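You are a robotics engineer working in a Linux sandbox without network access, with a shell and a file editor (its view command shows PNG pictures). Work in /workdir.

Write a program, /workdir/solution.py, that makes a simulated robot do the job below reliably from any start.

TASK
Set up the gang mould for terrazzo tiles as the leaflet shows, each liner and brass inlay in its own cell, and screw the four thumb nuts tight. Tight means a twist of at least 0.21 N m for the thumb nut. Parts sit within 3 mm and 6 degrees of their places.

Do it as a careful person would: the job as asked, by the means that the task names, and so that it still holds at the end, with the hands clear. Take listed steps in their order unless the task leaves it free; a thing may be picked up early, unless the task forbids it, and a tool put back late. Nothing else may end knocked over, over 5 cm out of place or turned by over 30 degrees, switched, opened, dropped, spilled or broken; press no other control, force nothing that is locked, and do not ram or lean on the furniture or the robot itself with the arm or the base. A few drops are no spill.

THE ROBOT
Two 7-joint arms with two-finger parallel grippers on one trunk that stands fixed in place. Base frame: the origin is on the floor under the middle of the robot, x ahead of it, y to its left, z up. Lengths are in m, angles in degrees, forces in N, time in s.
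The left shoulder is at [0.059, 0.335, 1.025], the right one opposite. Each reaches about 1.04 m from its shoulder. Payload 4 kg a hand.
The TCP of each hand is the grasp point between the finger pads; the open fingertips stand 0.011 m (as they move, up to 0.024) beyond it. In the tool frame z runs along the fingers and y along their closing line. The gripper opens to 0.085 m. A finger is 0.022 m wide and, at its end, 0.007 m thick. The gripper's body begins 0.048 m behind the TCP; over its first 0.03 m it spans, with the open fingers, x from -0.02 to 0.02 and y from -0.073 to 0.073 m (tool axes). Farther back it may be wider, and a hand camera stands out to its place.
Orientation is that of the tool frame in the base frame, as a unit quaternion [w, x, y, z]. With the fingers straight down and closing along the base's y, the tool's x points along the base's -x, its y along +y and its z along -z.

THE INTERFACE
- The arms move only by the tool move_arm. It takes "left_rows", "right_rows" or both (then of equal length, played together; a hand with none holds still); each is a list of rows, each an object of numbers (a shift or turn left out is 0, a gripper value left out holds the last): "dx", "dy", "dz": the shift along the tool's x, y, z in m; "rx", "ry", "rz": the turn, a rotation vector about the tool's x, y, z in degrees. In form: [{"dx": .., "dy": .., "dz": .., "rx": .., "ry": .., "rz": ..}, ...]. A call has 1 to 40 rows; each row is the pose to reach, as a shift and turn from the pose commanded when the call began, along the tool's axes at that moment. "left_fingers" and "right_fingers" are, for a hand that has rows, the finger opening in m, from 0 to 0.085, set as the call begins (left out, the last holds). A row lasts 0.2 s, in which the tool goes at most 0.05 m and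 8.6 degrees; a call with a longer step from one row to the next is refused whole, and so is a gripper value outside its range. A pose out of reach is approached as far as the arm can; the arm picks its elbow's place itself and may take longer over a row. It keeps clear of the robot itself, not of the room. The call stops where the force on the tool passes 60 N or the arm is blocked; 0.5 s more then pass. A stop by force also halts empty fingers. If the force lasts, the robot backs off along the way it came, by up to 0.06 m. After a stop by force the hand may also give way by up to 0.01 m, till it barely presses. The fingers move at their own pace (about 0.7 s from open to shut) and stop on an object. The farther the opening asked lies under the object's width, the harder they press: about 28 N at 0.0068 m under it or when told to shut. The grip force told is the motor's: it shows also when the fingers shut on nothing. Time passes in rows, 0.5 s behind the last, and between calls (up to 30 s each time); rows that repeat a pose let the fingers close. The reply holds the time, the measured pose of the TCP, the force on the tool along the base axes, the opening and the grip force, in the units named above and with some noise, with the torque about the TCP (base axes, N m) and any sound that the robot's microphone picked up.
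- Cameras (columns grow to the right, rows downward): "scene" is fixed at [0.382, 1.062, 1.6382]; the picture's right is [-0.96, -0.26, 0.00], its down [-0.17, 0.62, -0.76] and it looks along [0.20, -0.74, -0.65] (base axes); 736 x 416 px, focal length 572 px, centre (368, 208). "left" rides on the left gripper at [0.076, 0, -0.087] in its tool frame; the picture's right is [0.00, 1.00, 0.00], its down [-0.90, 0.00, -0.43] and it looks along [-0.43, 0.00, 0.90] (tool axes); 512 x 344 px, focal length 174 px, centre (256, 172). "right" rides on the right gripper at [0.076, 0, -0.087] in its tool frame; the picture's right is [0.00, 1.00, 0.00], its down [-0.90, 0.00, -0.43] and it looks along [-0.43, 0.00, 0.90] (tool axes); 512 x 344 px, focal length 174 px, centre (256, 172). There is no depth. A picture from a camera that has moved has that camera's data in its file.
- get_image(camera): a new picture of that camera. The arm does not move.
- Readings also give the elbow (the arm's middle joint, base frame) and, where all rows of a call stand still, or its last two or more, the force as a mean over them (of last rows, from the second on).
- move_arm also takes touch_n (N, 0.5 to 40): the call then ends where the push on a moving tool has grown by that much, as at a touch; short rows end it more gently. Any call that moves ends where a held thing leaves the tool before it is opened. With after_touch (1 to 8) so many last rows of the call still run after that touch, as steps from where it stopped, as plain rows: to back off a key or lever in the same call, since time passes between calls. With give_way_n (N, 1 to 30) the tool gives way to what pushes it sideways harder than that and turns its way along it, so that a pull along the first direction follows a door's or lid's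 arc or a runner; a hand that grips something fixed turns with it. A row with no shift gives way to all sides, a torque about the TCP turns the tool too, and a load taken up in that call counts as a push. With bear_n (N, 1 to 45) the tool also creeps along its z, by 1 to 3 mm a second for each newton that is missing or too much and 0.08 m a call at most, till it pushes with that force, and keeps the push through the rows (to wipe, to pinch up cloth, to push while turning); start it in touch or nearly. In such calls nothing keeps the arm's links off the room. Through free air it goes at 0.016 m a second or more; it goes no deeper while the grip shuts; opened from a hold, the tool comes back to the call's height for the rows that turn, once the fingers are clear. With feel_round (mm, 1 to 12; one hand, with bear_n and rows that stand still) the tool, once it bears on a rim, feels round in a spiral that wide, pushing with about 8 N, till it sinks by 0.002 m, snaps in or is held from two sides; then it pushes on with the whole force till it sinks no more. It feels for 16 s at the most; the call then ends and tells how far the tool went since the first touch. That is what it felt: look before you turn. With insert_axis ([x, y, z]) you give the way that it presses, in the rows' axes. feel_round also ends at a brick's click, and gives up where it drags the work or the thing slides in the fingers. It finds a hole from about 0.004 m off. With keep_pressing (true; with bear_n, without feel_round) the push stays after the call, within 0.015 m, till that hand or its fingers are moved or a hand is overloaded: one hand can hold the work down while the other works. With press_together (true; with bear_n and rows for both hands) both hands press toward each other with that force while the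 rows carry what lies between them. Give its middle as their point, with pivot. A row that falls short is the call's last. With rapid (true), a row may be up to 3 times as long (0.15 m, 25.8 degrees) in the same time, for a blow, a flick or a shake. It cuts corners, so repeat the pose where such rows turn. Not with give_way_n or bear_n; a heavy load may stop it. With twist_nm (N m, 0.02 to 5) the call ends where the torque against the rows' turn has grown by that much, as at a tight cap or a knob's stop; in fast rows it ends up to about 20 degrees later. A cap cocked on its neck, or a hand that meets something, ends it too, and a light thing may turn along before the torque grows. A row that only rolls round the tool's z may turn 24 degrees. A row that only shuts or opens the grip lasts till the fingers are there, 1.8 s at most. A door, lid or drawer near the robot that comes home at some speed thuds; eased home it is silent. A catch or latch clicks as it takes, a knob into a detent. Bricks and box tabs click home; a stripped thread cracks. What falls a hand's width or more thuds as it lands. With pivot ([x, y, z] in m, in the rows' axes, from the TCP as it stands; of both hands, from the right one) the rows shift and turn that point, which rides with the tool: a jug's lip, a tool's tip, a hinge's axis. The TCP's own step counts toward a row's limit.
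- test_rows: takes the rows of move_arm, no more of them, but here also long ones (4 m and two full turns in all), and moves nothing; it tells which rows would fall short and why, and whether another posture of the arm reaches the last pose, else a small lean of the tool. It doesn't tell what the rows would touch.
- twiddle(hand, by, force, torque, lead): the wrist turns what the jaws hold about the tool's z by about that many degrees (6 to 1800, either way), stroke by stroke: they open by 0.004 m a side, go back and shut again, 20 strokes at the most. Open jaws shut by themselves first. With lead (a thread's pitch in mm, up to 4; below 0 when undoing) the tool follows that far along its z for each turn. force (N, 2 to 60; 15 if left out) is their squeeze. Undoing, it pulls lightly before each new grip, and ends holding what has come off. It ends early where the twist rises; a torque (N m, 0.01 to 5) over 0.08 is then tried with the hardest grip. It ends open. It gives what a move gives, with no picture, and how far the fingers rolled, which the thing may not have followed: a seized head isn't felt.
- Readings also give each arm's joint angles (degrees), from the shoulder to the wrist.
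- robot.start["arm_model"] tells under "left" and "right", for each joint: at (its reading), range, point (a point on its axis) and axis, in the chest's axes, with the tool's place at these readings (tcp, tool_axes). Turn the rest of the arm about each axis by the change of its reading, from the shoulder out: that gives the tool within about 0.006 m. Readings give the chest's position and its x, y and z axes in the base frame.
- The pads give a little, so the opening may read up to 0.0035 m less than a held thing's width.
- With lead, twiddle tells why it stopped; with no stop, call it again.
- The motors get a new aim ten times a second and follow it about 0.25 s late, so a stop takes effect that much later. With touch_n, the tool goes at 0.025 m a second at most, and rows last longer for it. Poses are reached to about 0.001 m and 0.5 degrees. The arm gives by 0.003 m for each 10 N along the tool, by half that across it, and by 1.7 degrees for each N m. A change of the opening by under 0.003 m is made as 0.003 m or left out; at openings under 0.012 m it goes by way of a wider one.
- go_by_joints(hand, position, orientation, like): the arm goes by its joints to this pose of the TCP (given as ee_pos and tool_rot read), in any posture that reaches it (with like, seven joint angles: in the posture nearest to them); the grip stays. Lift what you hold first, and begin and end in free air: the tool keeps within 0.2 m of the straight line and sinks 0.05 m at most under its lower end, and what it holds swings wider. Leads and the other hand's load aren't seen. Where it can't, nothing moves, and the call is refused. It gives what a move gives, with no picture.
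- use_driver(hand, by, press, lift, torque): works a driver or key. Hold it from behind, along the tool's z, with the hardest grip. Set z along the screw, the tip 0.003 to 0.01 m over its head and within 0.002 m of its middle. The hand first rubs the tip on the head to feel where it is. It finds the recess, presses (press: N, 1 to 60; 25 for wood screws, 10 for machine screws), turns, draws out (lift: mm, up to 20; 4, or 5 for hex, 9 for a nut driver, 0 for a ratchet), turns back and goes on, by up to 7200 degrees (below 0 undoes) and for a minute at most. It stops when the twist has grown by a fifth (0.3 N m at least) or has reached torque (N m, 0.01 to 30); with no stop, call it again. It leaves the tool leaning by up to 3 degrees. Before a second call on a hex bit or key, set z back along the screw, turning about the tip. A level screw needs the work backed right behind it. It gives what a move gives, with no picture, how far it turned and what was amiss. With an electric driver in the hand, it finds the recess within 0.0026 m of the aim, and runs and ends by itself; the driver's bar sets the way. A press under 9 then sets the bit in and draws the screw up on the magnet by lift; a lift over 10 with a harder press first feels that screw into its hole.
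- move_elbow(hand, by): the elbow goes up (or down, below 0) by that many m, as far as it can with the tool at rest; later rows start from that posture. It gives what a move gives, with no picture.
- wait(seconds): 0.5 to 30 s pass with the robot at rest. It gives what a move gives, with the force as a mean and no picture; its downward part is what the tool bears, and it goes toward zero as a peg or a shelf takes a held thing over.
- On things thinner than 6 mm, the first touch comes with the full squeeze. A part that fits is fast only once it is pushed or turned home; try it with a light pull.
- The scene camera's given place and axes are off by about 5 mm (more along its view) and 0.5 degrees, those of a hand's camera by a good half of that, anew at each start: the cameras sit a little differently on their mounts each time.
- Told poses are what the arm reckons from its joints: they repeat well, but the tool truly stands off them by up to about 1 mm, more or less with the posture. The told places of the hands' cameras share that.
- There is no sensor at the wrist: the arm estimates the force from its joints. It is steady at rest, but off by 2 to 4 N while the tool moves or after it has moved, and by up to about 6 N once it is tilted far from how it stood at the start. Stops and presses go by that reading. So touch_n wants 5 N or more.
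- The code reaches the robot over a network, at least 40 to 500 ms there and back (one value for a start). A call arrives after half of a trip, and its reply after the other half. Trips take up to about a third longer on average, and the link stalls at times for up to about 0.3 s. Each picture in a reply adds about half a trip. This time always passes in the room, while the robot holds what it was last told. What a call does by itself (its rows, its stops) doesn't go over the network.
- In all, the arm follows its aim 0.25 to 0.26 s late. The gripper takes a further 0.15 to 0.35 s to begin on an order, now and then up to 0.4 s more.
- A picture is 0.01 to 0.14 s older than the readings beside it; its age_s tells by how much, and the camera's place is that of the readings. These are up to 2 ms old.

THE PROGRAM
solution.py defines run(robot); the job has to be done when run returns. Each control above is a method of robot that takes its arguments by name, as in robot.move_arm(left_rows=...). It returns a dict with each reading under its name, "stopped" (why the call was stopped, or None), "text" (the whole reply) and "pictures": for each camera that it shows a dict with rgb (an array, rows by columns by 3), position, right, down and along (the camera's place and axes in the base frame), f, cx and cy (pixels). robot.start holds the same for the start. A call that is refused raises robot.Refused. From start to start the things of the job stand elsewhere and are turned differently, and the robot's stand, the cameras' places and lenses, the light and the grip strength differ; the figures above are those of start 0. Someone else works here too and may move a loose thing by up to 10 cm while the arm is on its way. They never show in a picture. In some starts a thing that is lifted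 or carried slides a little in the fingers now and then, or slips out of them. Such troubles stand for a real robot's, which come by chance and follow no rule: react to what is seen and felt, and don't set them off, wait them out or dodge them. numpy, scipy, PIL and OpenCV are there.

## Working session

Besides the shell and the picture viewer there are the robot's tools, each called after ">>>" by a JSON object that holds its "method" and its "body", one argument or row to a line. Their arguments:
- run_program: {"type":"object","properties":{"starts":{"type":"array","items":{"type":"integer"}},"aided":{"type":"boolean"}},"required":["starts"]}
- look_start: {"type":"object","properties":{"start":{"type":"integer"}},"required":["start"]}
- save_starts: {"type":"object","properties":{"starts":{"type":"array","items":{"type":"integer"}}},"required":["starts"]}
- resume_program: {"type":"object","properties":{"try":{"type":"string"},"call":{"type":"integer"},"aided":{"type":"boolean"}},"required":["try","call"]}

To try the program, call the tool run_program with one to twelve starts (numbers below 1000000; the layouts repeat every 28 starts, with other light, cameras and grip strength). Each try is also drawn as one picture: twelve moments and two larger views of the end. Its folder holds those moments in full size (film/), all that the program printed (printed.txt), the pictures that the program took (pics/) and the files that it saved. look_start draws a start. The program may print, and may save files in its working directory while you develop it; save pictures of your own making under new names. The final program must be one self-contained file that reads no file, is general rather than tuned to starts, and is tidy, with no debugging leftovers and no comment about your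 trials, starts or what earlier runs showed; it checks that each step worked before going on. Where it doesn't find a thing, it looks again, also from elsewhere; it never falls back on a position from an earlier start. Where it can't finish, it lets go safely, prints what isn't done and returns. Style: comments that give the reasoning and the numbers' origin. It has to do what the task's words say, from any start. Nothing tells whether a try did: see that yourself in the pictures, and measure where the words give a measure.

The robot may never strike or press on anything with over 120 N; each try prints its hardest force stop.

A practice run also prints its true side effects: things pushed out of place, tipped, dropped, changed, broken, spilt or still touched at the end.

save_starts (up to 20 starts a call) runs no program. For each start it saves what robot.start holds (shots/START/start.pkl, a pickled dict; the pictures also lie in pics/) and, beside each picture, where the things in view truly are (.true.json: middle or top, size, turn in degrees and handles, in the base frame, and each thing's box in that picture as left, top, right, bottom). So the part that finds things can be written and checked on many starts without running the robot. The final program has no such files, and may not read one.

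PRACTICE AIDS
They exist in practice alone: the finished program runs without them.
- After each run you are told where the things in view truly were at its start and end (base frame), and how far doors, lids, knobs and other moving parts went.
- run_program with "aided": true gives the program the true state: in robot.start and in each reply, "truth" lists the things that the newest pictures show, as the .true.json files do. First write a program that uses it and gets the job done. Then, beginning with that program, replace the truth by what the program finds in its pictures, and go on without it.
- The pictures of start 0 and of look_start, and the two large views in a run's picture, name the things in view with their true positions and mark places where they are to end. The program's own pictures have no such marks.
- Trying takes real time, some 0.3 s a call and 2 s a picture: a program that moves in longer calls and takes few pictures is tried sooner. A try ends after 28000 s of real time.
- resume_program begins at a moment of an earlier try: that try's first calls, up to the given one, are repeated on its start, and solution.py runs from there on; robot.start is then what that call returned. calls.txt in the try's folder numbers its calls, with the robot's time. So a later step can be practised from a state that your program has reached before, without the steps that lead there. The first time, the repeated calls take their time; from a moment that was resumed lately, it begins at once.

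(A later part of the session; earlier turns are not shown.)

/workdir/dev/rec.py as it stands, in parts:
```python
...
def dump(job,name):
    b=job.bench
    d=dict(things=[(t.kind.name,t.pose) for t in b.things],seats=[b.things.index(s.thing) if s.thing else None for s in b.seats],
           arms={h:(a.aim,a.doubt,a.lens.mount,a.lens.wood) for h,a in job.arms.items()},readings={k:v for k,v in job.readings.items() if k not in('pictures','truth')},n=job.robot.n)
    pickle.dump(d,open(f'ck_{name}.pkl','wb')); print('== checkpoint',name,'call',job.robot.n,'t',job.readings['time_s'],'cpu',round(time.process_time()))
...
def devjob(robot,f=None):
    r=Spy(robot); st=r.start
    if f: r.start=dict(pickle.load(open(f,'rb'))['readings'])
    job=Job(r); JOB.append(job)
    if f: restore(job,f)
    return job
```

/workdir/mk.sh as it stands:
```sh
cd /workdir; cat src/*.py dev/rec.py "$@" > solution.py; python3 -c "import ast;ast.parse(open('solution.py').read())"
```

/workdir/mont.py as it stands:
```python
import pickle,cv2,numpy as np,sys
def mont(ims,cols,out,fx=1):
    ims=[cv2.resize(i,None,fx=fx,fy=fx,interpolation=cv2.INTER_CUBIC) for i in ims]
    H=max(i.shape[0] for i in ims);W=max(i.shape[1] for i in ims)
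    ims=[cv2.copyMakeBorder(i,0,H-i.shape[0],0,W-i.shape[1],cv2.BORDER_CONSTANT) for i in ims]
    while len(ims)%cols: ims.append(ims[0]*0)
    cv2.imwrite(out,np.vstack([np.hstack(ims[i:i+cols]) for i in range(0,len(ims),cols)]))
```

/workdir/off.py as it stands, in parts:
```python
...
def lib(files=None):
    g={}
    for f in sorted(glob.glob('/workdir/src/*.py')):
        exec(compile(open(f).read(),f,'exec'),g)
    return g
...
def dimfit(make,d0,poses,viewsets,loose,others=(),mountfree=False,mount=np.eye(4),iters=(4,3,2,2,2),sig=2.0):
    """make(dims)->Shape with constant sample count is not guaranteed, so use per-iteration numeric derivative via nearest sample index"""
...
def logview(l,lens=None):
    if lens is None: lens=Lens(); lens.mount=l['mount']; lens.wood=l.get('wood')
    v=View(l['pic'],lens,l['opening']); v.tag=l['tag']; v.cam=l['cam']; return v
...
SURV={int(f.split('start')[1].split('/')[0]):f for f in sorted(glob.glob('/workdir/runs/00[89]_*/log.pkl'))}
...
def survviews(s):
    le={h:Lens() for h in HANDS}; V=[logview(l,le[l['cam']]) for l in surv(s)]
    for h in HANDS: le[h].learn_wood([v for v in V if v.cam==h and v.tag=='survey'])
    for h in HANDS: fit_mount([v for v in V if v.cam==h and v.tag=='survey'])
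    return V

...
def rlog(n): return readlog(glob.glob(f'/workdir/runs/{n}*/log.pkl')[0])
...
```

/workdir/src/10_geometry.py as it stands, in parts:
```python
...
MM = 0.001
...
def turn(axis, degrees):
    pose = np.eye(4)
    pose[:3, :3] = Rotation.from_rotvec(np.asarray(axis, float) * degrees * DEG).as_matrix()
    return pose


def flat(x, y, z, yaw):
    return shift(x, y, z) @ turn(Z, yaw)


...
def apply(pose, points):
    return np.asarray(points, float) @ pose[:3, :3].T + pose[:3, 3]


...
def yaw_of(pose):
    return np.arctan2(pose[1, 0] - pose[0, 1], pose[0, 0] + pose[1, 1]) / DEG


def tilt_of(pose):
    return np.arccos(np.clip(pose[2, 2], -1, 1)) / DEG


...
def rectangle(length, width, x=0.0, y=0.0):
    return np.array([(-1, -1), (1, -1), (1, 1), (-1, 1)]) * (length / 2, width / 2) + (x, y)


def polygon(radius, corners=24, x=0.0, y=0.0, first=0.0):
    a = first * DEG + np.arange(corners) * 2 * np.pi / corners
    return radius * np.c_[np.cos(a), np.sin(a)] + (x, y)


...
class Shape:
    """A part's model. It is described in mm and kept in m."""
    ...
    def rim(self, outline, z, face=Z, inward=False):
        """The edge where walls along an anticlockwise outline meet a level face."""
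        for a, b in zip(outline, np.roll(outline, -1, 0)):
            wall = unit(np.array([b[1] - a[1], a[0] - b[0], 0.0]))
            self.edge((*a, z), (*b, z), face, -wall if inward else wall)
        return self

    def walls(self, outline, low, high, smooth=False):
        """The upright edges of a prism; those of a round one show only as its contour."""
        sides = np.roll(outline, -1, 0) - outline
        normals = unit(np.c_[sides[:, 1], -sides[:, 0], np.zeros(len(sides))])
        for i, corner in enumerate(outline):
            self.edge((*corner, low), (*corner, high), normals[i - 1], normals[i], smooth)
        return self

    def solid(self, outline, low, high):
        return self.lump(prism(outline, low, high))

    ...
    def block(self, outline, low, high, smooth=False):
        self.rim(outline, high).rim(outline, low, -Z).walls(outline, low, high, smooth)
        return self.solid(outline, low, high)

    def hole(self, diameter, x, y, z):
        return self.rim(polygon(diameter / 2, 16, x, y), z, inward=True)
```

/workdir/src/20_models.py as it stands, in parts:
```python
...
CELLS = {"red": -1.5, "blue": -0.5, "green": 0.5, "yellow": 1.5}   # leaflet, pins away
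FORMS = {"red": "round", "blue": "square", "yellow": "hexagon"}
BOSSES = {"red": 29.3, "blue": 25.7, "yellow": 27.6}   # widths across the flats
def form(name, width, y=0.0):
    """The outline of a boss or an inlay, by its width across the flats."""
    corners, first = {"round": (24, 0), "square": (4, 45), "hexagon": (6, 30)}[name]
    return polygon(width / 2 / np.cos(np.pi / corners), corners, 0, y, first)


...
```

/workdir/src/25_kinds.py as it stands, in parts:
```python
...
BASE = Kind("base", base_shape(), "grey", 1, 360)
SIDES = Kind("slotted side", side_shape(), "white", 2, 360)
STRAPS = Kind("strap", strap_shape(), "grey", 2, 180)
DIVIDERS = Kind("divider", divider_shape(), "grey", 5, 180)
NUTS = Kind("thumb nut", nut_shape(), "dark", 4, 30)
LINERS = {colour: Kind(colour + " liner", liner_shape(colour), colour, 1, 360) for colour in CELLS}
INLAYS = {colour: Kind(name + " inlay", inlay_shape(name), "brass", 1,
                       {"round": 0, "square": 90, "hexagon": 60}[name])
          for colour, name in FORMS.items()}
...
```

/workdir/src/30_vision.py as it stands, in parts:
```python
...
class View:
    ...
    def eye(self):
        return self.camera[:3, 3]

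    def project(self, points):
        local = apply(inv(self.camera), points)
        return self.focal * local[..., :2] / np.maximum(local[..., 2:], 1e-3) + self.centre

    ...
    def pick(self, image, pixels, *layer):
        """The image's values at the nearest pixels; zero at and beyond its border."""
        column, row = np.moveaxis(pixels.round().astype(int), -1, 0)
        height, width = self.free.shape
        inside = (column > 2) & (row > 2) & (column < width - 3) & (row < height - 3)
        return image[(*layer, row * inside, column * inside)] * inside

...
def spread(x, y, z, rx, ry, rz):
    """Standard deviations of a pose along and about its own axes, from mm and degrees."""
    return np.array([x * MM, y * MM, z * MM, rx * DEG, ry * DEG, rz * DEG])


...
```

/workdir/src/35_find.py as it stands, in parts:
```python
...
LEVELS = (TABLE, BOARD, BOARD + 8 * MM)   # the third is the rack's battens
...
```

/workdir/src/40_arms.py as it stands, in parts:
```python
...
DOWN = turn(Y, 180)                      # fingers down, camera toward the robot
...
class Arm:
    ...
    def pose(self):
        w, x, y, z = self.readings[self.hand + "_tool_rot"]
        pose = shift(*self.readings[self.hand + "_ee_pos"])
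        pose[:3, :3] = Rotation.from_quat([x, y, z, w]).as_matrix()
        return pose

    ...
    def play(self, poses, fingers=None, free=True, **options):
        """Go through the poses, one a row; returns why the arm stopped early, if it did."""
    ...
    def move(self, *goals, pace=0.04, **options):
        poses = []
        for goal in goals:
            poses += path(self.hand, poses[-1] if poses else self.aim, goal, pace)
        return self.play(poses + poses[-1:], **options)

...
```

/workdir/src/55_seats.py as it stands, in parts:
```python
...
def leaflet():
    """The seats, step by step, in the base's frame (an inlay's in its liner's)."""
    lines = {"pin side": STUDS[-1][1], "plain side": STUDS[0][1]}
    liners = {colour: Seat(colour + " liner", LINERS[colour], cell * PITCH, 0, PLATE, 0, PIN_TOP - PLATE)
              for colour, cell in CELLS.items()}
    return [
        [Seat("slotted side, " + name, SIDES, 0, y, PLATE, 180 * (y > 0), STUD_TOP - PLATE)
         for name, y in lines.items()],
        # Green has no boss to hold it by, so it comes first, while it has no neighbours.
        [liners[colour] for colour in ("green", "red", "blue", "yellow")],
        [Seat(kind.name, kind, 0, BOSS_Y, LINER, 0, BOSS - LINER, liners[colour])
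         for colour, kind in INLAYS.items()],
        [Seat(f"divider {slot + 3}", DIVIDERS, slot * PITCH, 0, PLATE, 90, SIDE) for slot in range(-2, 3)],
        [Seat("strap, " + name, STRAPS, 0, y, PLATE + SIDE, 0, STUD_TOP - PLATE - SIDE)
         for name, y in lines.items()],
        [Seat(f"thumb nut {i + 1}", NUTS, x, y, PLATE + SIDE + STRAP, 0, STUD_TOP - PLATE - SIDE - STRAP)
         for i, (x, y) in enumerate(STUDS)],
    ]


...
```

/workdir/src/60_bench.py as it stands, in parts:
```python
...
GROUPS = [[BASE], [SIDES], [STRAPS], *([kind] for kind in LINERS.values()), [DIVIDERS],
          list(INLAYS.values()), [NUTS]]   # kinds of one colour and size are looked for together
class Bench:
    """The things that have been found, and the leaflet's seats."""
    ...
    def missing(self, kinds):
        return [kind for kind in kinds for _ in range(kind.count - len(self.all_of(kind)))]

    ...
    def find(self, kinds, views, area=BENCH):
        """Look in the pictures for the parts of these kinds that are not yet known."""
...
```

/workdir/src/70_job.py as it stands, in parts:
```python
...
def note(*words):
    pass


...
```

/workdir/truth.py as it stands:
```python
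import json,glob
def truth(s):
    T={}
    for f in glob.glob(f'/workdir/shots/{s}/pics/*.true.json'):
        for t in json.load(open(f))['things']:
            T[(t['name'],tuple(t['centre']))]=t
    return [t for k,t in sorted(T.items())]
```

>>> {"method": "resume_program", "body": {
  "try": "runs/017_start0",
  "call": 358,
  "aided": true
}}

```text
start 0: the program ran to its end; ended at 1060 s after 41 calls; force stops 0; side effects: none; picture: runs/018_start0/film.png
truly, at the start (base frame, m): gang mould base middle [0.754, 0.025, 0.767], turned -89.0 degrees; slotted side middle [0.689, 0.262, 0.771], turned 2.0 degrees; clamp strap middle [0.684, 0.434, 0.761], turned 2.0 degrees; slotted side middle [0.688, 0.319, 0.771], turned 2.0 degrees; clamp strap middle [0.686, 0.377, 0.761], turned 2.0 degrees; divider middle [0.585, -0.195, 0.77], turned -90.0 degrees; divider middle [0.635, -0.195, 0.77], turned -90.0 degrees; divider middle [0.685, -0.195, 0.77], turned -90.0 degrees; divider middle [0.735, -0.195, 0.77], turned -90.0 degrees; divider middle [0.785, -0.195, 0.77], turned -90.0 degrees; round inlay middle [0.765, -0.284, 0.758], turned -90.0 degrees; red liner middle [0.531, -0.081, 0.755], turned 14.0 degrees; square inlay middle [0.536, -0.179, 0.755], turned -13.0 degrees; blue liner middle [0.574, 0.166, 0.756], turned -86.0 degrees; green liner middle [0.61, -0.07, 0.755], turned -14.0 degrees; hexagon inlay middle [0.814, -0.287, 0.758], turned -91.0 degrees
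truly, at the end (base frame, m): gang mould base middle [0.723, 0.043, 0.767], turned -89.0 degrees; slotted side middle [0.672, 0.042, 0.765], turned -89.0 degrees; clamp strap middle [0.673, 0.041, 0.783], turned -89.0 degrees; slotted side middle [0.773, 0.044, 0.765], turned 91.0 degrees; clamp strap middle [0.772, 0.044, 0.783], turned -89.0 degrees; divider middle [0.72, 0.159, 0.772], turned -179.0 degrees; divider middle [0.721, 0.101, 0.772], turned -179.0 degrees; divider middle [0.724, 0.043, 0.772], turned -179.0 degrees; divider middle [0.723, -0.015, 0.772], turned -179.0 degrees; round inlay middle [0.718, 0.128, 0.773], turned -104.0 degrees; red liner middle [0.721, 0.129, 0.758], turned -89.0 degrees; square inlay middle [0.713, 0.071, 0.769], turned 2.0 degrees; blue liner middle [0.721, 0.072, 0.758], turned -88.0 degrees; green liner middle [0.724, 0.013, 0.757], turned -89.0 degrees; hexagon inlay middle [0.716, -0.044, 0.769], turned -89.0 degrees; yellow liner middle [0.725, -0.044, 0.758], turned -89.0 degrees
[]
back yaw -135.8 lag 0.07 Tz -0.01 w 44.4 F [1. 1. 0.]  
grip yaw -135.8 lag 0.07 Tz -0.03 w 28.8 F [1. 1. 0.]  
0 yaw -138.3 lag 0.60 Tz 0.27 w 29.1 F [ 1.  1. -0.]  
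1 yaw -141.2 lag 0.66 Tz 0.23 w 29.1 F [ 1.  1. -0.]  
2 yaw -144.1 lag 0.76 Tz 0.25 w 29.1 F [2. 0. 0.]  
3 yaw -147.5 lag 0.39 Tz 0.25 w 29.6 F [0. 0. 1.]  
4 yaw -150.5 lag 0.42 Tz 0.41 w 29.6 F [0. 1. 0.]  
5 yaw -153.2 lag 0.69 Tz 0.31 w 30.0 F [ 2.  0. -0.]  
6 yaw -156.7 lag 0.19 Tz 0.24 w 30.0 F [1. 1. 0.]  
7 yaw -159.6 lag 0.27 Tz 0.23 w 30.0 F [ 1.  0. -0.]  
0 yaw -167.7 lag 0.16 Tz -0.07 w 29.6 F [0. 1. 2.]  
1 yaw -175.3 lag 0.57 Tz 0.36 w 29.1 F [2. 0. 1.]  
2 yaw 176.3 lag 0.20 Tz 0.30 w 30.0 F [ 1.  1. -0.]  
3 yaw 168.1 lag -0.06 Tz 0.18 w 30.0 F [ 0. -1.  1.]  
[]
0 yaw 175.8 lag -0.37 Tz -0.02 w 30.0 F [ 0. -1.  1.]  
1 yaw -175.8 lag 0.11 Tz -0.02 w 29.1 F [ 2. -0.  2.]  
2 yaw -168.5 lag -0.65 Tz -0.30 w 29.1 F [2. 0. 0.]  
3 yaw -160.0 lag -0.09 Tz -0.17 w 29.1 F [-0.  1.  2.]  
4 yaw -152.1 lag -0.22 Tz 0.03 w 29.1 F [-0.  1.  0.]  
5 yaw -144.0 lag -0.13 Tz 0.02 w 29.1 F [-1.  1.  0.]  
0 yaw -147.6 lag 0.28 Tz 0.21 w 29.1 F [ 1. -1.  1.]  
1 yaw -151.8 lag 0.11 Tz 0.18 w 29.1 F [ 1. -0.  1.]  
2 yaw -155.5 lag 0.36 Tz 0.18 w 29.1 F [ 1. -0. -0.]  
3 yaw -159.5 lag 0.38 Tz 0.18 w 28.8 F [ 1. -1. -0.]  
4 yaw -163.4 lag 0.44 Tz 0.34 w 28.8 F [ 1. -0.  0.]  
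5 yaw -167.5 lag 0.39 Tz 0.05 w 29.1 F [ 1. -0.  0.]  
6 yaw -171.4 lag 0.48 Tz 0.38 w 29.1 F [ 0.  0. -0.]  
7 yaw -175.3 lag 0.57 Tz 0.39 w 29.1 F [0. 1. 0.]  
8 yaw -179.4 lag 0.44 Tz 0.27 w 29.6 F [-2.  1.  1.]  
9 yaw 176.3 lag 0.20 Tz 0.32 w 30.0 F [ 0. -0.  1.]  
10 yaw 172.4 lag 0.30 Tz 0.20 w 30.0 F [ 1. -1. -1.]  
11 yaw 168.2 lag 0.05 Tz 0.13 w 30.0 F [-0. -0. -1.]  
open yaw 168.1 lag -0.06 Tz 0.12 w 40.0 F [-0.  1. -2.]
```

```bash
cd /workdir && cat > t19.py <<'E'
from off import *
L=rlog('018'); print([(i,l['n'],l['cam']) for i,l in enumerate(L)])
ims=[cv2.resize(np.clip(255*(l['pic']['rgb'][190:260,221:291,::-1]/255.)**.55,0,255).astype(np.uint8),None,fx=7,fy=7,interpolation=cv2.INTER_CUBIC) for l in L]
mont(ims,3,'v/a.png')
E
python3 t19.py
```

```text
[(0, 362, 'left'), (1, 371, 'left'), (2, 376, 'left'), (3, 384, 'left'), (4, 397, 'left'), (5, 399, 'left')]
```

View /workdir/v/a.png

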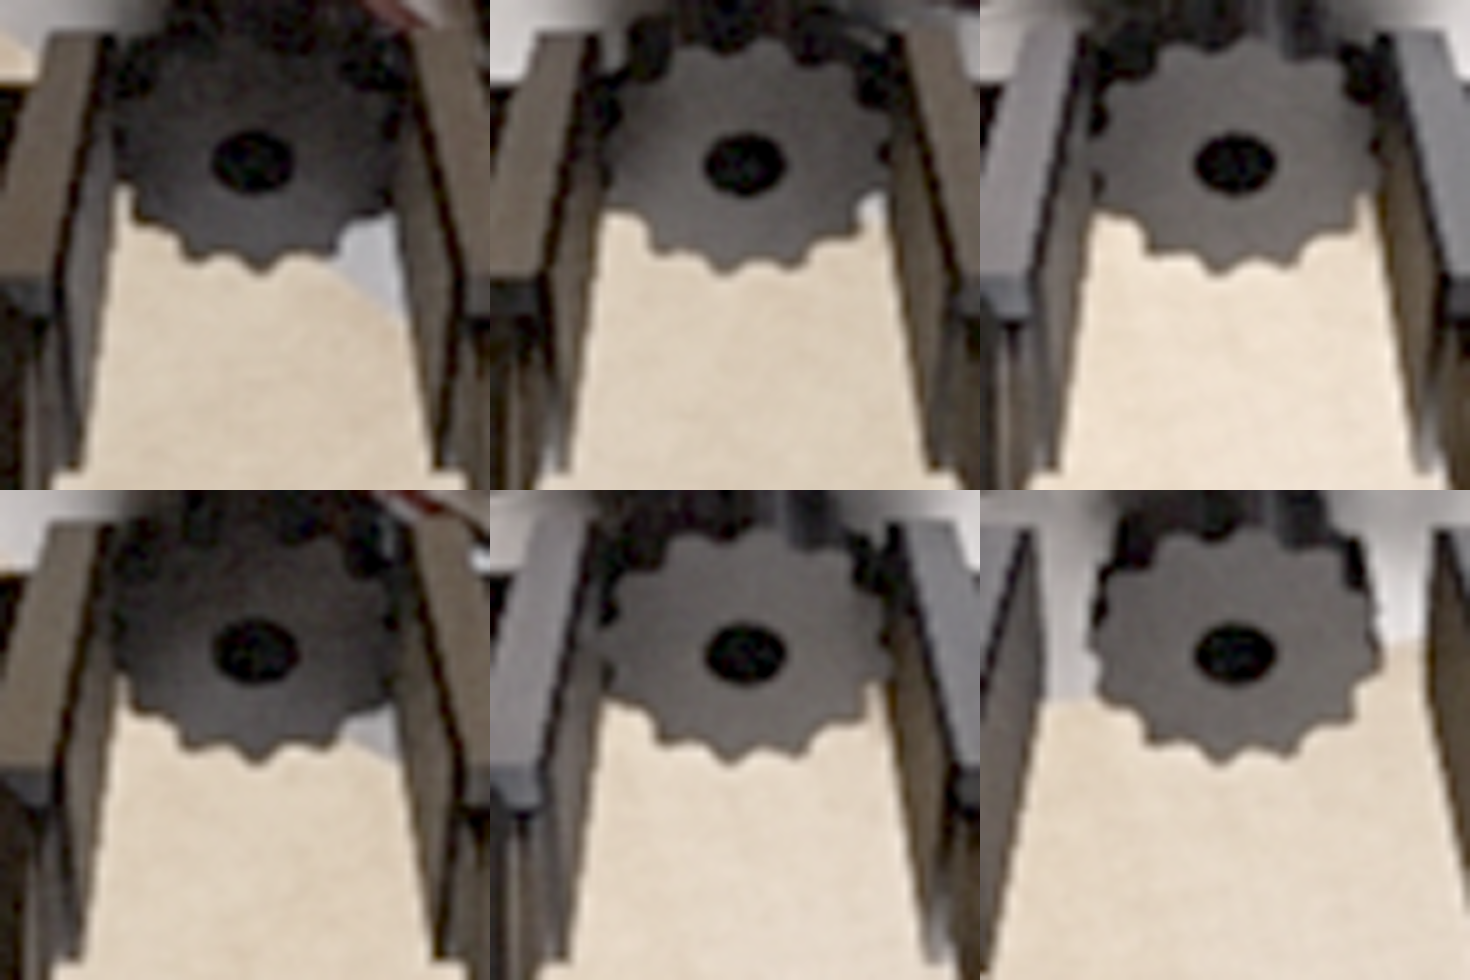

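```bash
cd /workdir && cat > dev/e9.py <<'E'
def run(robot):
    job=devjob(robot,'/workdir/runs/017_start0/ck_n4.pkl')
    arm=job.arms['left']
    def S(tag): print(tag,'yaw %.1f Tz %.2f w %.1f'%(yaw_of(arm.pose@DOWN),arm.readings['left_ft_torque'][2],arm.opening*1000),(arm.readings['stopped'] or '')[:90],[l for l in arm.readings['text'].split('\n') if 'sound' in l or 'hear' in l] or '')
    def roll(a,n=1,**k): 
        p=arm.aim; arm.play([p@turn(Z,a*(i+1)/n) for i in range(n)],free=False,**k)
    home=arm.aim@turn(Z,-60)
    def back(): arm.move(home,fingers=0.04)
    for t in (0.05,0.1,0.15,0.2):
        back(); roll(60,15,twist_nm=t); S('air %.2f'%t)
    for t,n in ((0.3,30),(0.4,30),(0.5,30),(0.6,30),(0.7,30),(0.6,8),(0.8,8),(0.5,30),(0.4,30)):
        back(); arm.play([arm.aim],0.0,free=False); S('grip'); roll(60,n,twist_nm=t); S('  t %.2f n %d'%(t,n))
        if t in (0.3,0.4):
            T=[]
            for i in range(5): arm.note(job.robot.wait(seconds=0.5)); T.append(arm.readings['left_ft_torque'][2])
            print('   ',T)
        arm.play([arm.aim],0.04,free=False)
    r=job.robot.twiddle(hand='left',by=120,force=28,lead=1.25,torque=0.35); arm.note(r); print([l for l in r['text'].split('\n') if not l.startswith(('right','chest','left_'))])
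    r=job.robot.twiddle(hand='left',by=120,force=60,lead=1.25,torque=1.0); arm.note(r); print([l for l in r['text'].split('\n') if not l.startswith(('right','chest','left_'))])
E
bash mk.sh dev/e9.py
```

```text
(no output)
```

>>> {"method": "resume_program", "body": {
  "try": "runs/017_start0",
  "call": 358
}}

```text
start 0: the program ran to its end; ended at 1170 s after 61 calls; force stops 0; side effects: none; picture: runs/019_start0/film.png
truly, at the start (base frame, m): gang mould base middle [0.754, 0.025, 0.767], turned -89.0 degrees; slotted side middle [0.689, 0.262, 0.771], turned 2.0 degrees; clamp strap middle [0.684, 0.434, 0.761], turned 2.0 degrees; slotted side middle [0.688, 0.319, 0.771], turned 2.0 degrees; clamp strap middle [0.686, 0.377, 0.761], turned 2.0 degrees; divider middle [0.585, -0.195, 0.77], turned -90.0 degrees; divider middle [0.635, -0.195, 0.77], turned -90.0 degrees; divider middle [0.685, -0.195, 0.77], turned -90.0 degrees; divider middle [0.735, -0.195, 0.77], turned -90.0 degrees; divider middle [0.785, -0.195, 0.77], turned -90.0 degrees; round inlay middle [0.765, -0.284, 0.758], turned -90.0 degrees; red liner middle [0.531, -0.081, 0.755], turned 14.0 degrees; square inlay middle [0.536, -0.179, 0.755], turned -13.0 degrees; blue liner middle [0.574, 0.166, 0.756], turned -86.0 degrees; green liner middle [0.61, -0.07, 0.755], turned -14.0 degrees; hexagon inlay middle [0.814, -0.287, 0.758], turned -91.0 degrees
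truly, at the end (base frame, m): gang mould base middle [0.723, 0.043, 0.767], turned -89.0 degrees; slotted side middle [0.672, 0.042, 0.765], turned -89.0 degrees; clamp strap middle [0.673, 0.041, 0.783], turned -89.0 degrees; slotted side middle [0.773, 0.044, 0.765], turned 91.0 degrees; clamp strap middle [0.772, 0.044, 0.783], turned -89.0 degrees; divider middle [0.72, 0.159, 0.772], turned -179.0 degrees; divider middle [0.721, 0.101, 0.772], turned -179.0 degrees; divider middle [0.724, 0.043, 0.772], turned -179.0 degrees; divider middle [0.723, -0.015, 0.772], turned -179.0 degrees; round inlay middle [0.718, 0.128, 0.773], turned -104.0 degrees; red liner middle [0.721, 0.129, 0.758], turned -89.0 degrees; square inlay middle [0.713, 0.071, 0.769], turned 2.0 degrees; blue liner middle [0.721, 0.072, 0.758], turned -88.0 degrees; green liner middle [0.724, 0.013, 0.757], turned -89.0 degrees; hexagon inlay middle [0.716, -0.044, 0.769], turned -89.0 degrees; yellow liner middle [0.725, -0.044, 0.758], turned -89.0 degrees
air 0.05 yaw -138.2 Tz 0.07 w 40.4 stopped in row 2 (left hand): the torque grew by the amount asked; the commanded pose is n 
air 0.10 yaw -152.6 Tz -0.06 w 40.4 stopped in row 5 (left hand): the torque grew by the amount asked; the commanded pose is n 
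air 0.15 yaw -179.3 Tz -0.07 w 40.4 stopped in row 13 (left hand): the torque grew by the amount asked; the commanded pose is  
air 0.20 yaw 164.1 Tz -0.07 w 40.4  
grip yaw -136.0 Tz -0.08 w 28.8  
  t 0.30 n 30 yaw -137.4 Tz -0.07 w 28.8 stopped in row 3 (left hand): the torque grew by the amount asked; the commanded pose is n 
    [0.0, -0.01, 0.06, 0.09, 0.09]
grip yaw -135.7 Tz 0.07 w 29.1  
  t 0.40 n 30 yaw -141.2 Tz 0.05 w 29.1 stopped in row 4 (left hand): the torque grew by the amount asked; the commanded pose is n 
    [0.08, -0.04, 0.19, 0.2, 0.09]
grip yaw -135.6 Tz 0.02 w 29.1  
  t 0.50 n 30 yaw -175.6 Tz 0.11 w 29.1 stopped in row 21 (left hand): the torque grew by the amount asked; the commanded pose is  
grip yaw -135.8 Tz 0.00 w 29.6  
  t 0.60 n 30 yaw 164.6 Tz 0.13 w 29.6  
grip yaw -135.8 Tz 0.04 w 29.6  
  t 0.70 n 30 yaw 164.5 Tz 0.33 w 30.0  
grip yaw -136.0 Tz -0.08 w 29.6  
  t 0.60 n 8 yaw 164.6 Tz 0.32 w 30.0  
grip yaw -136.0 Tz 0.01 w 30.0  
  t 0.80 n 8 yaw 164.5 Tz 0.11 w 30.0  
grip yaw -136.0 Tz 0.16 w 30.0  
  t 0.50 n 30 yaw 164.5 Tz 0.17 w 30.0  
grip yaw -136.1 Tz 0.14 w 30.0  
  t 0.40 n 30 yaw 164.6 Tz 0.18 w 30.0  
    [0.02, -0.1, -0.1, -0.2, -0.07]
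['time_s: 1161.0', 'fingers rolled: 2.0', 'strokes: 2', 'stopped: the twist at the wrist rose to the torque asked for']
['time_s: 1169.5', 'fingers rolled: 120.0', 'strokes: 2']
```

```bash
cd /workdir && cat > t20.py <<'E'
from off import *
from truth import truth
import collections
S=collections.defaultdict(set)
for s in range(28):
    for t in truth(s): S[t['name']].add(tuple(t['size']))
for k,v in S.items(): print(k,v)
KN={'gang mould base':BASE,'slotted side':SIDES,'clamp strap':STRAPS,'divider':DIVIDERS,'thumb nut':NUTS,**{k.name:k for k in LINERS.values()},**{k.name:k for k in INLAYS.values()}}
print(sorted(SURV))
D={}
for s in sorted(SURV):
    V=survviews(s)
    if len(V)<10: continue
    b=Bench()
    g=lib(); 
    for kinds in GROUPS:
        Bench.find.__globals__['note']=lambda *a:None
        b.find(kinds,V)
    D[s]=([(t.kind.name,t.pose) for t in b.things])
    print(s,len(b.things),[k.name for G in GROUPS for k in b.missing(G)],flush=True)
pickle.dump(D,open('found.pkl','wb'))
E
time python3 t20.py
```

```text
blue liner {(0.048, 0.068, 0.015)}
clamp strap {(0.256, 0.03, 0.008)}
divider {(0.079, 0.008, 0.041)}
gang mould base {(0.28, 0.15, 0.055)}
green liner {(0.048, 0.068, 0.012)}
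hexagon inlay {(0.032, 0.037, 0.019)}
red liner {(0.048, 0.068, 0.015)}
round inlay {(0.033, 0.033, 0.019)}
slotted side {(0.256, 0.03, 0.028)}
square inlay {(0.03, 0.03, 0.019)}
[0, 1, 2, 3, 7, 8, 11, 13, 14, 19, 22, 24]
0 21 []
1 20 ['yellow liner']
2 21 []
3 21 []
7 21 []
8 21 []
11 21 []
13 19 ['round inlay', 'thumb nut']
14 18 ['yellow liner', 'thumb nut', 'thumb nut']
19 21 []
22 21 []
24 21 []
real	2m55.492s
user	2m55.891s
sys	0m0.890s
```

```bash
cd /workdir && cat > t21.py <<'E'
from off import *
D=pickle.load(open('found.pkl','rb'))
VV={s:survviews(s) for s in D}
def rect(v,pose,z,hx,hy,res):
    xs=np.arange(-hx,hx+1e-6,res); ys=np.arange(hy,-hy-1e-6,-res)
    P=np.stack([*np.meshgrid(xs,ys),np.full((len(ys),len(xs)),z)],-1)*MM
    px=v.project(apply(pose,P)).astype(np.float32)
    return cv2.remap(v.rgb.astype(np.float32),px,None,cv2.INTER_CUBIC),v.pick(v.free,px)
def avg(name,z,hx,hy,res=0.125,dmax=0.09):
    A=0;W=0
    for s in D:
        for n,p in D[s]:
            if n!=name or tilt_of(p)>2: continue
            for v in VV[s]:
                if np.linalg.norm(v.eye[:2]-p[:2,3])<dmax:
                    im,w=rect(v,p,z,hx,hy,res); A=A+im*w[...,None]; W=W+w
    im=A/np.maximum(W,1)[...,None]; im=np.clip(255*(np.maximum(im,0)/max(im.max(),1))**.7,0,255).astype(np.uint8)[...,::-1].copy()
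    for x in range(-(hx//10)*10,hx+1,10):
        for y in range(-(hy//10)*10,hy+1,10): cv2.drawMarker(im,(int((x+hx)/res),int((hy-y)/res)),(255,0,255),cv2.MARKER_CROSS,7 if x or y else 19)
    return im
if __name__=='__main__':
    mont([avg(c+' liner',z,28,38,0.14) for z in (9,15) for c in ('red','blue','yellow','green')],4,'v/a.png')
E
time python3 t21.py
```

```text
real	0m4.621s
user	0m4.254s
sys	0m0.763s
```

View /workdir/v/a.png

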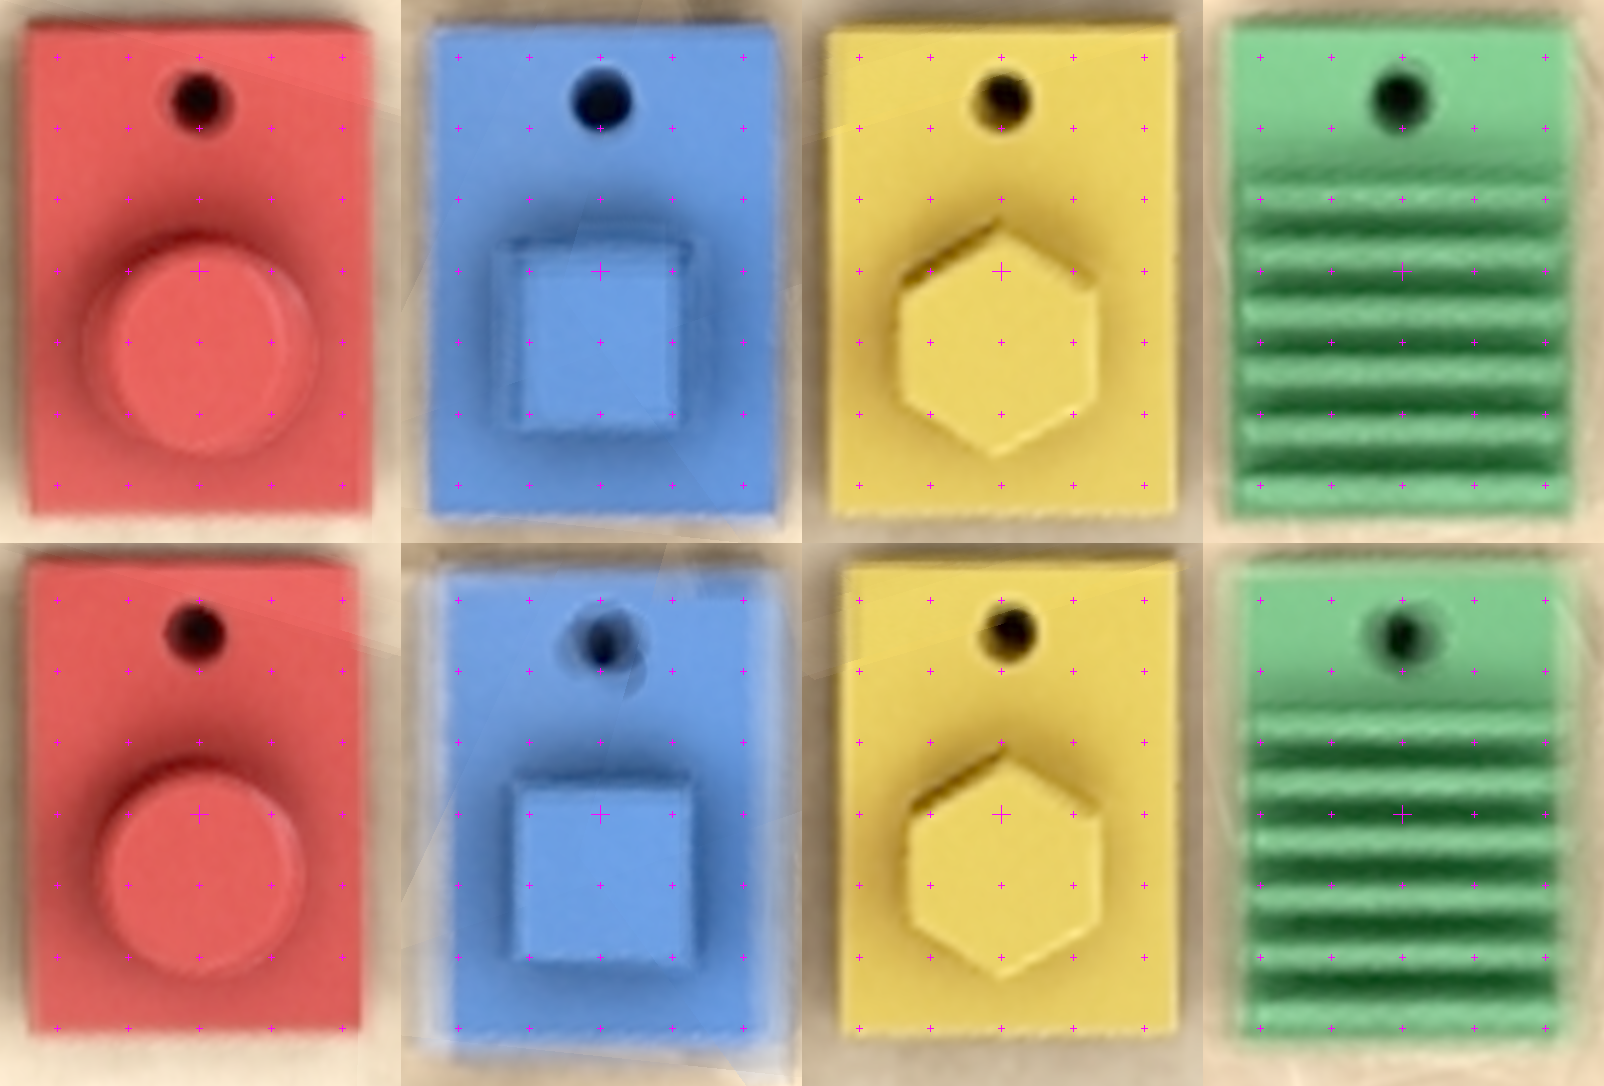

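```bash
cd /workdir && cat > t22.py <<'E'
from t21 import *
mont([avg('slotted side',28,140,22,0.2,.15),avg('strap',8,140,22,0.2,.15),avg('base',11,145,80,0.2,.15)],1,'v/a.png')
a=[avg(n+' inlay',19,22,22,0.125,.12) for n in ('round','square','hexagon')]+[avg('thumb nut',13.6,22,22,0.125,.12)]
im=cv2.imread('v/a.png'); im=np.vstack([im[:221],im[801:801+221],im[1602:]]); b=np.hstack(a); b=cv2.copyMakeBorder(b,0,0,0,im.shape[1]-b.shape[1],0)
cv2.imwrite('v/a.png',np.vstack([im,b]))
E
time python3 t22.py
```

```text
real	0m13.287s
user	0m13.081s
sys	0m1.782s
```

View /workdir/v/a.png

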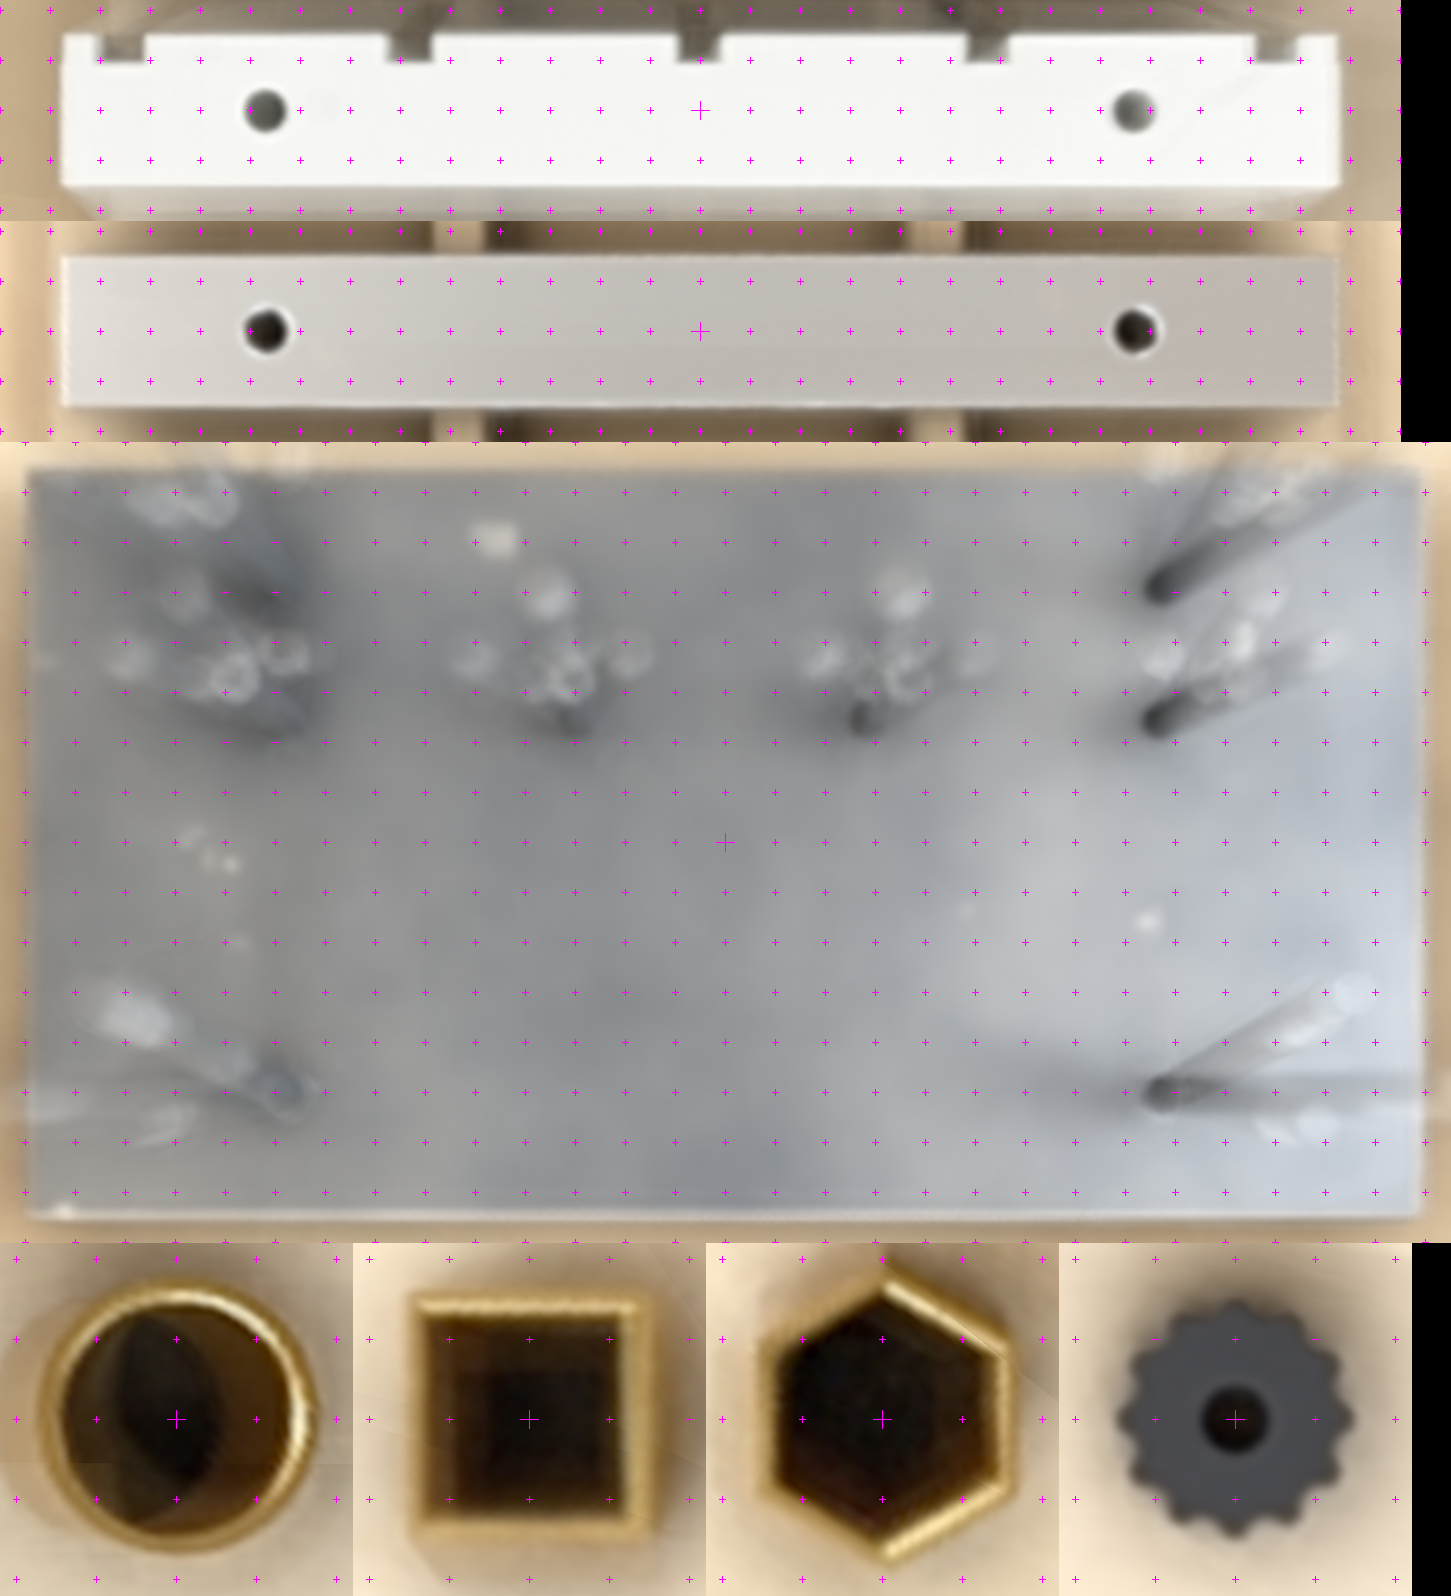

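```bash
cd /workdir && cat > t23.py <<'E'
from t21 import *
import sys
GAM=float(sys.argv[1])
if GAM!=1:
    for s in VV:
        for v in VV[s]:
            lin=(v.rgb.astype(np.float32)/255)**GAM
            sm=cv2.GaussianBlur(lin,(0,0),0.6)
            norm=255/GAM*cv2.GaussianBlur(lin+0.003,(0,0),2.5)**(1/GAM-1)*0+255/GAM*(0.35)**(1/GAM-1)
            v.slopes=np.concatenate([cv2.Sobel(sm,cv2.CV_32F,i,1-i,scale=1/8)*norm for i in (1,0)],2).astype(np.float16)
def side(d):
    corners=rectangle(d['L'],d['W']); h=d['W']/2; w=d['sw']/2
    slots=[(slot*d['P']+x,y) for slot in (2,1,0,-1,-2) for x,y in ((w,h),(w,h-d['sd']),(-w,h-d['sd']),(-w,h))]
    o=np.r_[corners[:3],slots,corners[3:]]
    return Shape().rim(o,d['H']).rim(o,0,-Z).walls(o,0,d['H']).solid(rectangle(d['L'],24.2,0,-2.9),0,d['H']).hole(d['D'],-d['S'],d['hy'],d['H']).hole(d['D'],d['S'],d['hy'],d['H'])
def strap(d): return Shape().block(rectangle(d['L'],d['W']),0,d['H']).hole(d['D'],-d['S'],0,d['H']).hole(d['D'],d['S'],0,d['H'])
def base(d):
    s=Shape().block(rectangle(d['L'],d['W']),0,d['H'])
    for x in (-1,1):
        for y in (-1,1): s.block(polygon(d['r'],12,x*d['S'],y*d['Y']),d['H'],d['T'],smooth=True)
    for c in CELLS.values(): s.block(polygon(d['pr'],12,c*d['P'],d['py']),d['H'],d['PT'],smooth=True)
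    return s
def liner(c):
    def f(d):
        s=Shape().block(rectangle(d['L'],d['W']),0,d['H']).hole(d['D'],0,d['py'],d['H'])
        if c in FORMS: return s.block(form(FORMS[c],d['B'],d['by']),d['H'],d['BH'],c=='red')
        for r in range(6): s.block(rectangle(d['rl'],d['rw'],0,r*d['rp']+d['r0']),d['H'],d['BH'])
        return s
    return f
def inlay(n): return lambda d: Shape().block(form(n,d['O']),0,d['H'],n=='round').rim(form(n,d['I']),d['H'],inward=True)
def nut(d):
    teeth,gaps=polygon(d['R'],12),polygon(d['r'],12,first=15); star=np.stack([teeth,gaps],1).reshape(-1,2)
    return Shape().rim(star,d['H']).rim(star,d['F'],-Z).hole(d['D'],0,0,d['H']).solid(gaps,0,d['H'])
def div(d): return Shape().block(rectangle(d['L'],d['W']),0,d['H']).block(rectangle(d['T'],d['W']),d['H'],d['TH'])
J=[('slotted side',side,dict(L=256,W=30,H=28,sw=8.6,sd=5.6,P=58,D=8.6,S=87,hy=0)),('strap',strap,dict(L=256,W=30,H=8,D=8.6,S=87)),
('base',base,dict(L=279,W=149,H=11,r=3.7,S=87,Y=50,T=55,pr=4,P=58,py=24,PT=36.6))]
J+=[(c+' liner',liner(c),dict(L=48.3,W=68.3,H=9,D=8.6,py=24,B=BOSSES[c]-.6,by=-8.2,BH=15)) for c in FORMS]
J+=[('green liner',liner('green'),dict(L=48.3,W=68.3,H=9,D=8.6,py=24,rl=44,rw=3.6,rp=8.1,r0=-29.4,BH=12))]
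J+=[(n+' inlay',inlay(n),dict(O=o,I=i,H=19)) for n,o,i in (('round',33.4,29.4),('square',30.4,26.4),('hexagon',32.3,28.2))]
J+=[('thumb nut',nut,dict(R=15.5,r=13.2,H=13.6,F=2.7,D=8.8)),('divider',div,dict(L=79,W=7.8,H=27.5,T=33,TH=41))]
for name,mk,d0 in J:
    if len(sys.argv)>2 and not any(a in name for a in sys.argv[2:]): continue
    P=[];VS=[]
    for s in D:
        for n,p in D[s]:
            if n!=name or tilt_of(p)>2: continue
            z=min(LEVELS,key=lambda l:abs(l-p[2,3])); p=flat(*p[:2,3],z,yaw_of(p))
            vs=[v for v in VV[s] if np.linalg.norm(v.eye[:2]-p[:2,3])<0.15]
            if len(vs)>=2: P.append(p); VS.append(vs)
    print(name,len(P),end=': '); dimfit(mk,d0,P[:30],VS[:30],spread(2,2,.05,.02,.02,2),iters=(3,2,2,1.5),sig=1.)
E
(python3 t23.py 1 > o1.txt &  python3 t23.py 2.2 > o2.txt; wait); cat o1.txt; echo; cat o2.txt
```

```text
slotted side 23: L=255.27(0.06) W=30.37(0.01) H=28.64(0.03) sw=8.59(0.04) sd=5.57(0.02) P=57.66(0.02) D=8.31(0.05) S=86.76(0.04) hy=-0.20(0.04) | support 0.62 rms 0.26
strap 24: L=256.77(0.08) W=30.41(0.02) H=8.05(0.03) D=8.13(0.06) S=86.96(0.04) | support 0.56 rms 0.31
base 12: L=279.54(0.05) W=149.55(0.02) H=10.50(0.03) r=3.61(0.01) S=87.42(0.02) Y=50.48(0.02) T=54.07(0.04) pr=4.00(0.01) P=58.33(0.02) py=24.28(0.03) PT=36.18(0.05) | support 0.38 rms 0.43
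red liner 9: L=48.26(0.04) W=68.01(0.05) H=8.41(0.06) D=8.63(0.09) py=23.72(0.07) B=28.03(0.05) by=-7.96(0.06) BH=14.99(0.12) | support 0.36 rms 0.42
blue liner 10: L=47.84(0.05) W=68.06(0.06) H=8.71(0.07) D=8.38(0.09) py=23.84(0.07) B=24.26(0.06) by=-7.94(0.05) BH=14.85(0.11) | support 0.48 rms 0.35
yellow liner 9: L=48.25(0.04) W=68.76(0.05) H=8.33(0.06) D=8.37(0.10) py=23.92(0.07) B=26.59(0.05) by=-7.92(0.06) BH=14.53(0.10) | support 0.42 rms 0.39
green liner 12: L=48.36(0.06) W=68.04(0.06) H=9.49(0.07) D=8.51(0.11) py=24.05(0.08) rl=43.96(0.11) rw=3.62(0.03) rp=8.09(0.01) r0=-29.50(0.04) BH=10.12(0.07) | support 0.39 rms 0.39
round inlay 5: O=34.50(0.09) I=28.78(0.10) H=18.44(0.16) | support 0.55 rms 0.32
square inlay 8: O=30.54(0.08) I=26.62(0.08) H=18.58(0.14) | support 0.38 rms 0.40
hexagon inlay 4: O=32.05(0.12) I=28.08(0.12) H=19.21(0.22) | support 0.36 rms 0.43
thumb nut 33: R=15.30(0.05) r=13.02(0.04) H=14.44(0.09) F=3.95(0.14) D=8.48(0.07) | support 0.51 rms 0.28
divider 57: L=78.64(0.07) W=7.54(0.03) H=27.14(0.10) T=32.72(0.09) TH=41.10(0.09) | support 0.34 rms 0.39

slotted side 23: L=255.34(0.06) W=30.15(0.01) H=28.45(0.03) sw=8.99(0.05) sd=5.57(0.02) P=57.72(0.02) D=8.71(0.05) S=86.82(0.04) hy=-0.16(0.03) | support 0.62 rms 0.25
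strap 24: L=256.63(0.08) W=30.18(0.02) H=8.13(0.04) D=8.62(0.06) S=86.89(0.04) | support 0.45 rms 0.30
base 12: L=279.81(0.06) W=149.69(0.03) H=10.32(0.03) r=3.65(0.01) S=87.54(0.02) Y=50.49(0.02) T=53.88(0.04) pr=3.92(0.02) P=58.33(0.02) py=24.27(0.03) PT=36.11(0.06) | support 0.31 rms 0.43
red liner 9: L=48.15(0.04) W=68.11(0.06) H=8.22(0.07) D=9.07(0.10) py=23.82(0.07) B=27.54(0.06) by=-8.06(0.07) BH=14.45(0.14) | support 0.26 rms 0.45
blue liner 10: L=47.89(0.05) W=68.09(0.06) H=8.87(0.08) D=9.00(0.10) py=23.83(0.08) B=23.75(0.07) by=-8.05(0.06) BH=15.13(0.12) | support 0.36 rms 0.35
yellow liner 9: L=48.12(0.04) W=68.75(0.05) H=8.01(0.07) D=8.89(0.10) py=24.07(0.07) B=26.44(0.05) by=-7.79(0.06) BH=14.38(0.11) | support 0.37 rms 0.40
green liner 12: L=48.38(0.07) W=67.83(0.08) H=9.62(0.09) D=8.95(0.14) py=24.02(0.10) rl=44.41(0.16) rw=3.41(0.03) rp=8.11(0.01) r0=-29.67(0.05) BH=10.09(0.10) | support 0.24 rms 0.40
round inlay 5: O=34.46(0.11) I=29.25(0.12) H=18.51(0.19) | support 0.38 rms 0.37
square inlay 8: O=30.48(0.09) I=27.14(0.09) H=18.82(0.16) | support 0.29 rms 0.42
hexagon inlay 4: O=31.21(0.14) I=29.13(0.13) H=19.98(0.23) | support 0.31 rms 0.44
thumb nut 33: R=15.62(0.06) r=13.50(0.06) H=13.91(0.14) F=4.32(0.20) D=8.81(0.47) | support 0.29 rms 0.29
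divider 57: L=78.88(0.08) W=7.52(0.04) H=27.25(0.12) T=32.67(0.11) TH=41.05(0.11) | support 0.23 rms 0.38
```

```bash
cd /workdir && cat > t24.py <<'E'
from off import *
L=rlog('014')
def rect(v,pose,z,hx,hy,res):
    xs=np.arange(-hx,hx+1e-6,res); ys=np.arange(hy,-hy-1e-6,-res)
    P=np.stack([*np.meshgrid(xs,ys),np.full((len(ys),len(xs)),z)],-1)*MM
    im=cv2.remap(v.rgb,v.project(apply(pose,P)).astype(np.float32),None,cv2.INTER_CUBIC)[...,::-1].copy()
    for x in range(-(hx//10)*10,hx+1,10):
        for y in range(-(hy//10)*10,hy+1,10): cv2.drawMarker(im,(int((x+hx)/res),int((hy-y)/res)),(255,0,255),cv2.MARKER_CROSS,5 if x or y else 15)
    return im
L3=rlog('013')
c=[(np.linalg.norm(logview(l).eye[:2]-(.685,-.195)),i) for i,l in enumerate(L3) if l['n']>250]
print(sorted(c)[:4])
vs=[logview(L[8])]+[logview(L3[i]) for _,i in sorted(c)[:2]]
print([v.eye for v in vs])
mont([rect(v,flat(.635,-.195,.749,-90),z,50,40,0.2) for v in vs for z in (0,8,14)],3,'v/a.png')
E
python3 t24.py
```

```text
[(np.float64(0.07487627842760551), 30), (np.float64(0.1549516817260192), 33), (np.float64(0.1808989208754245), 34), (np.float64(0.1840627028636972), 35)]
[array([ 0.72662259, -0.3591488 ,  0.94239944]), array([ 0.73466204, -0.13896306,  0.93720086]), array([ 0.83993714, -0.19287688,  0.93769236])]
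```

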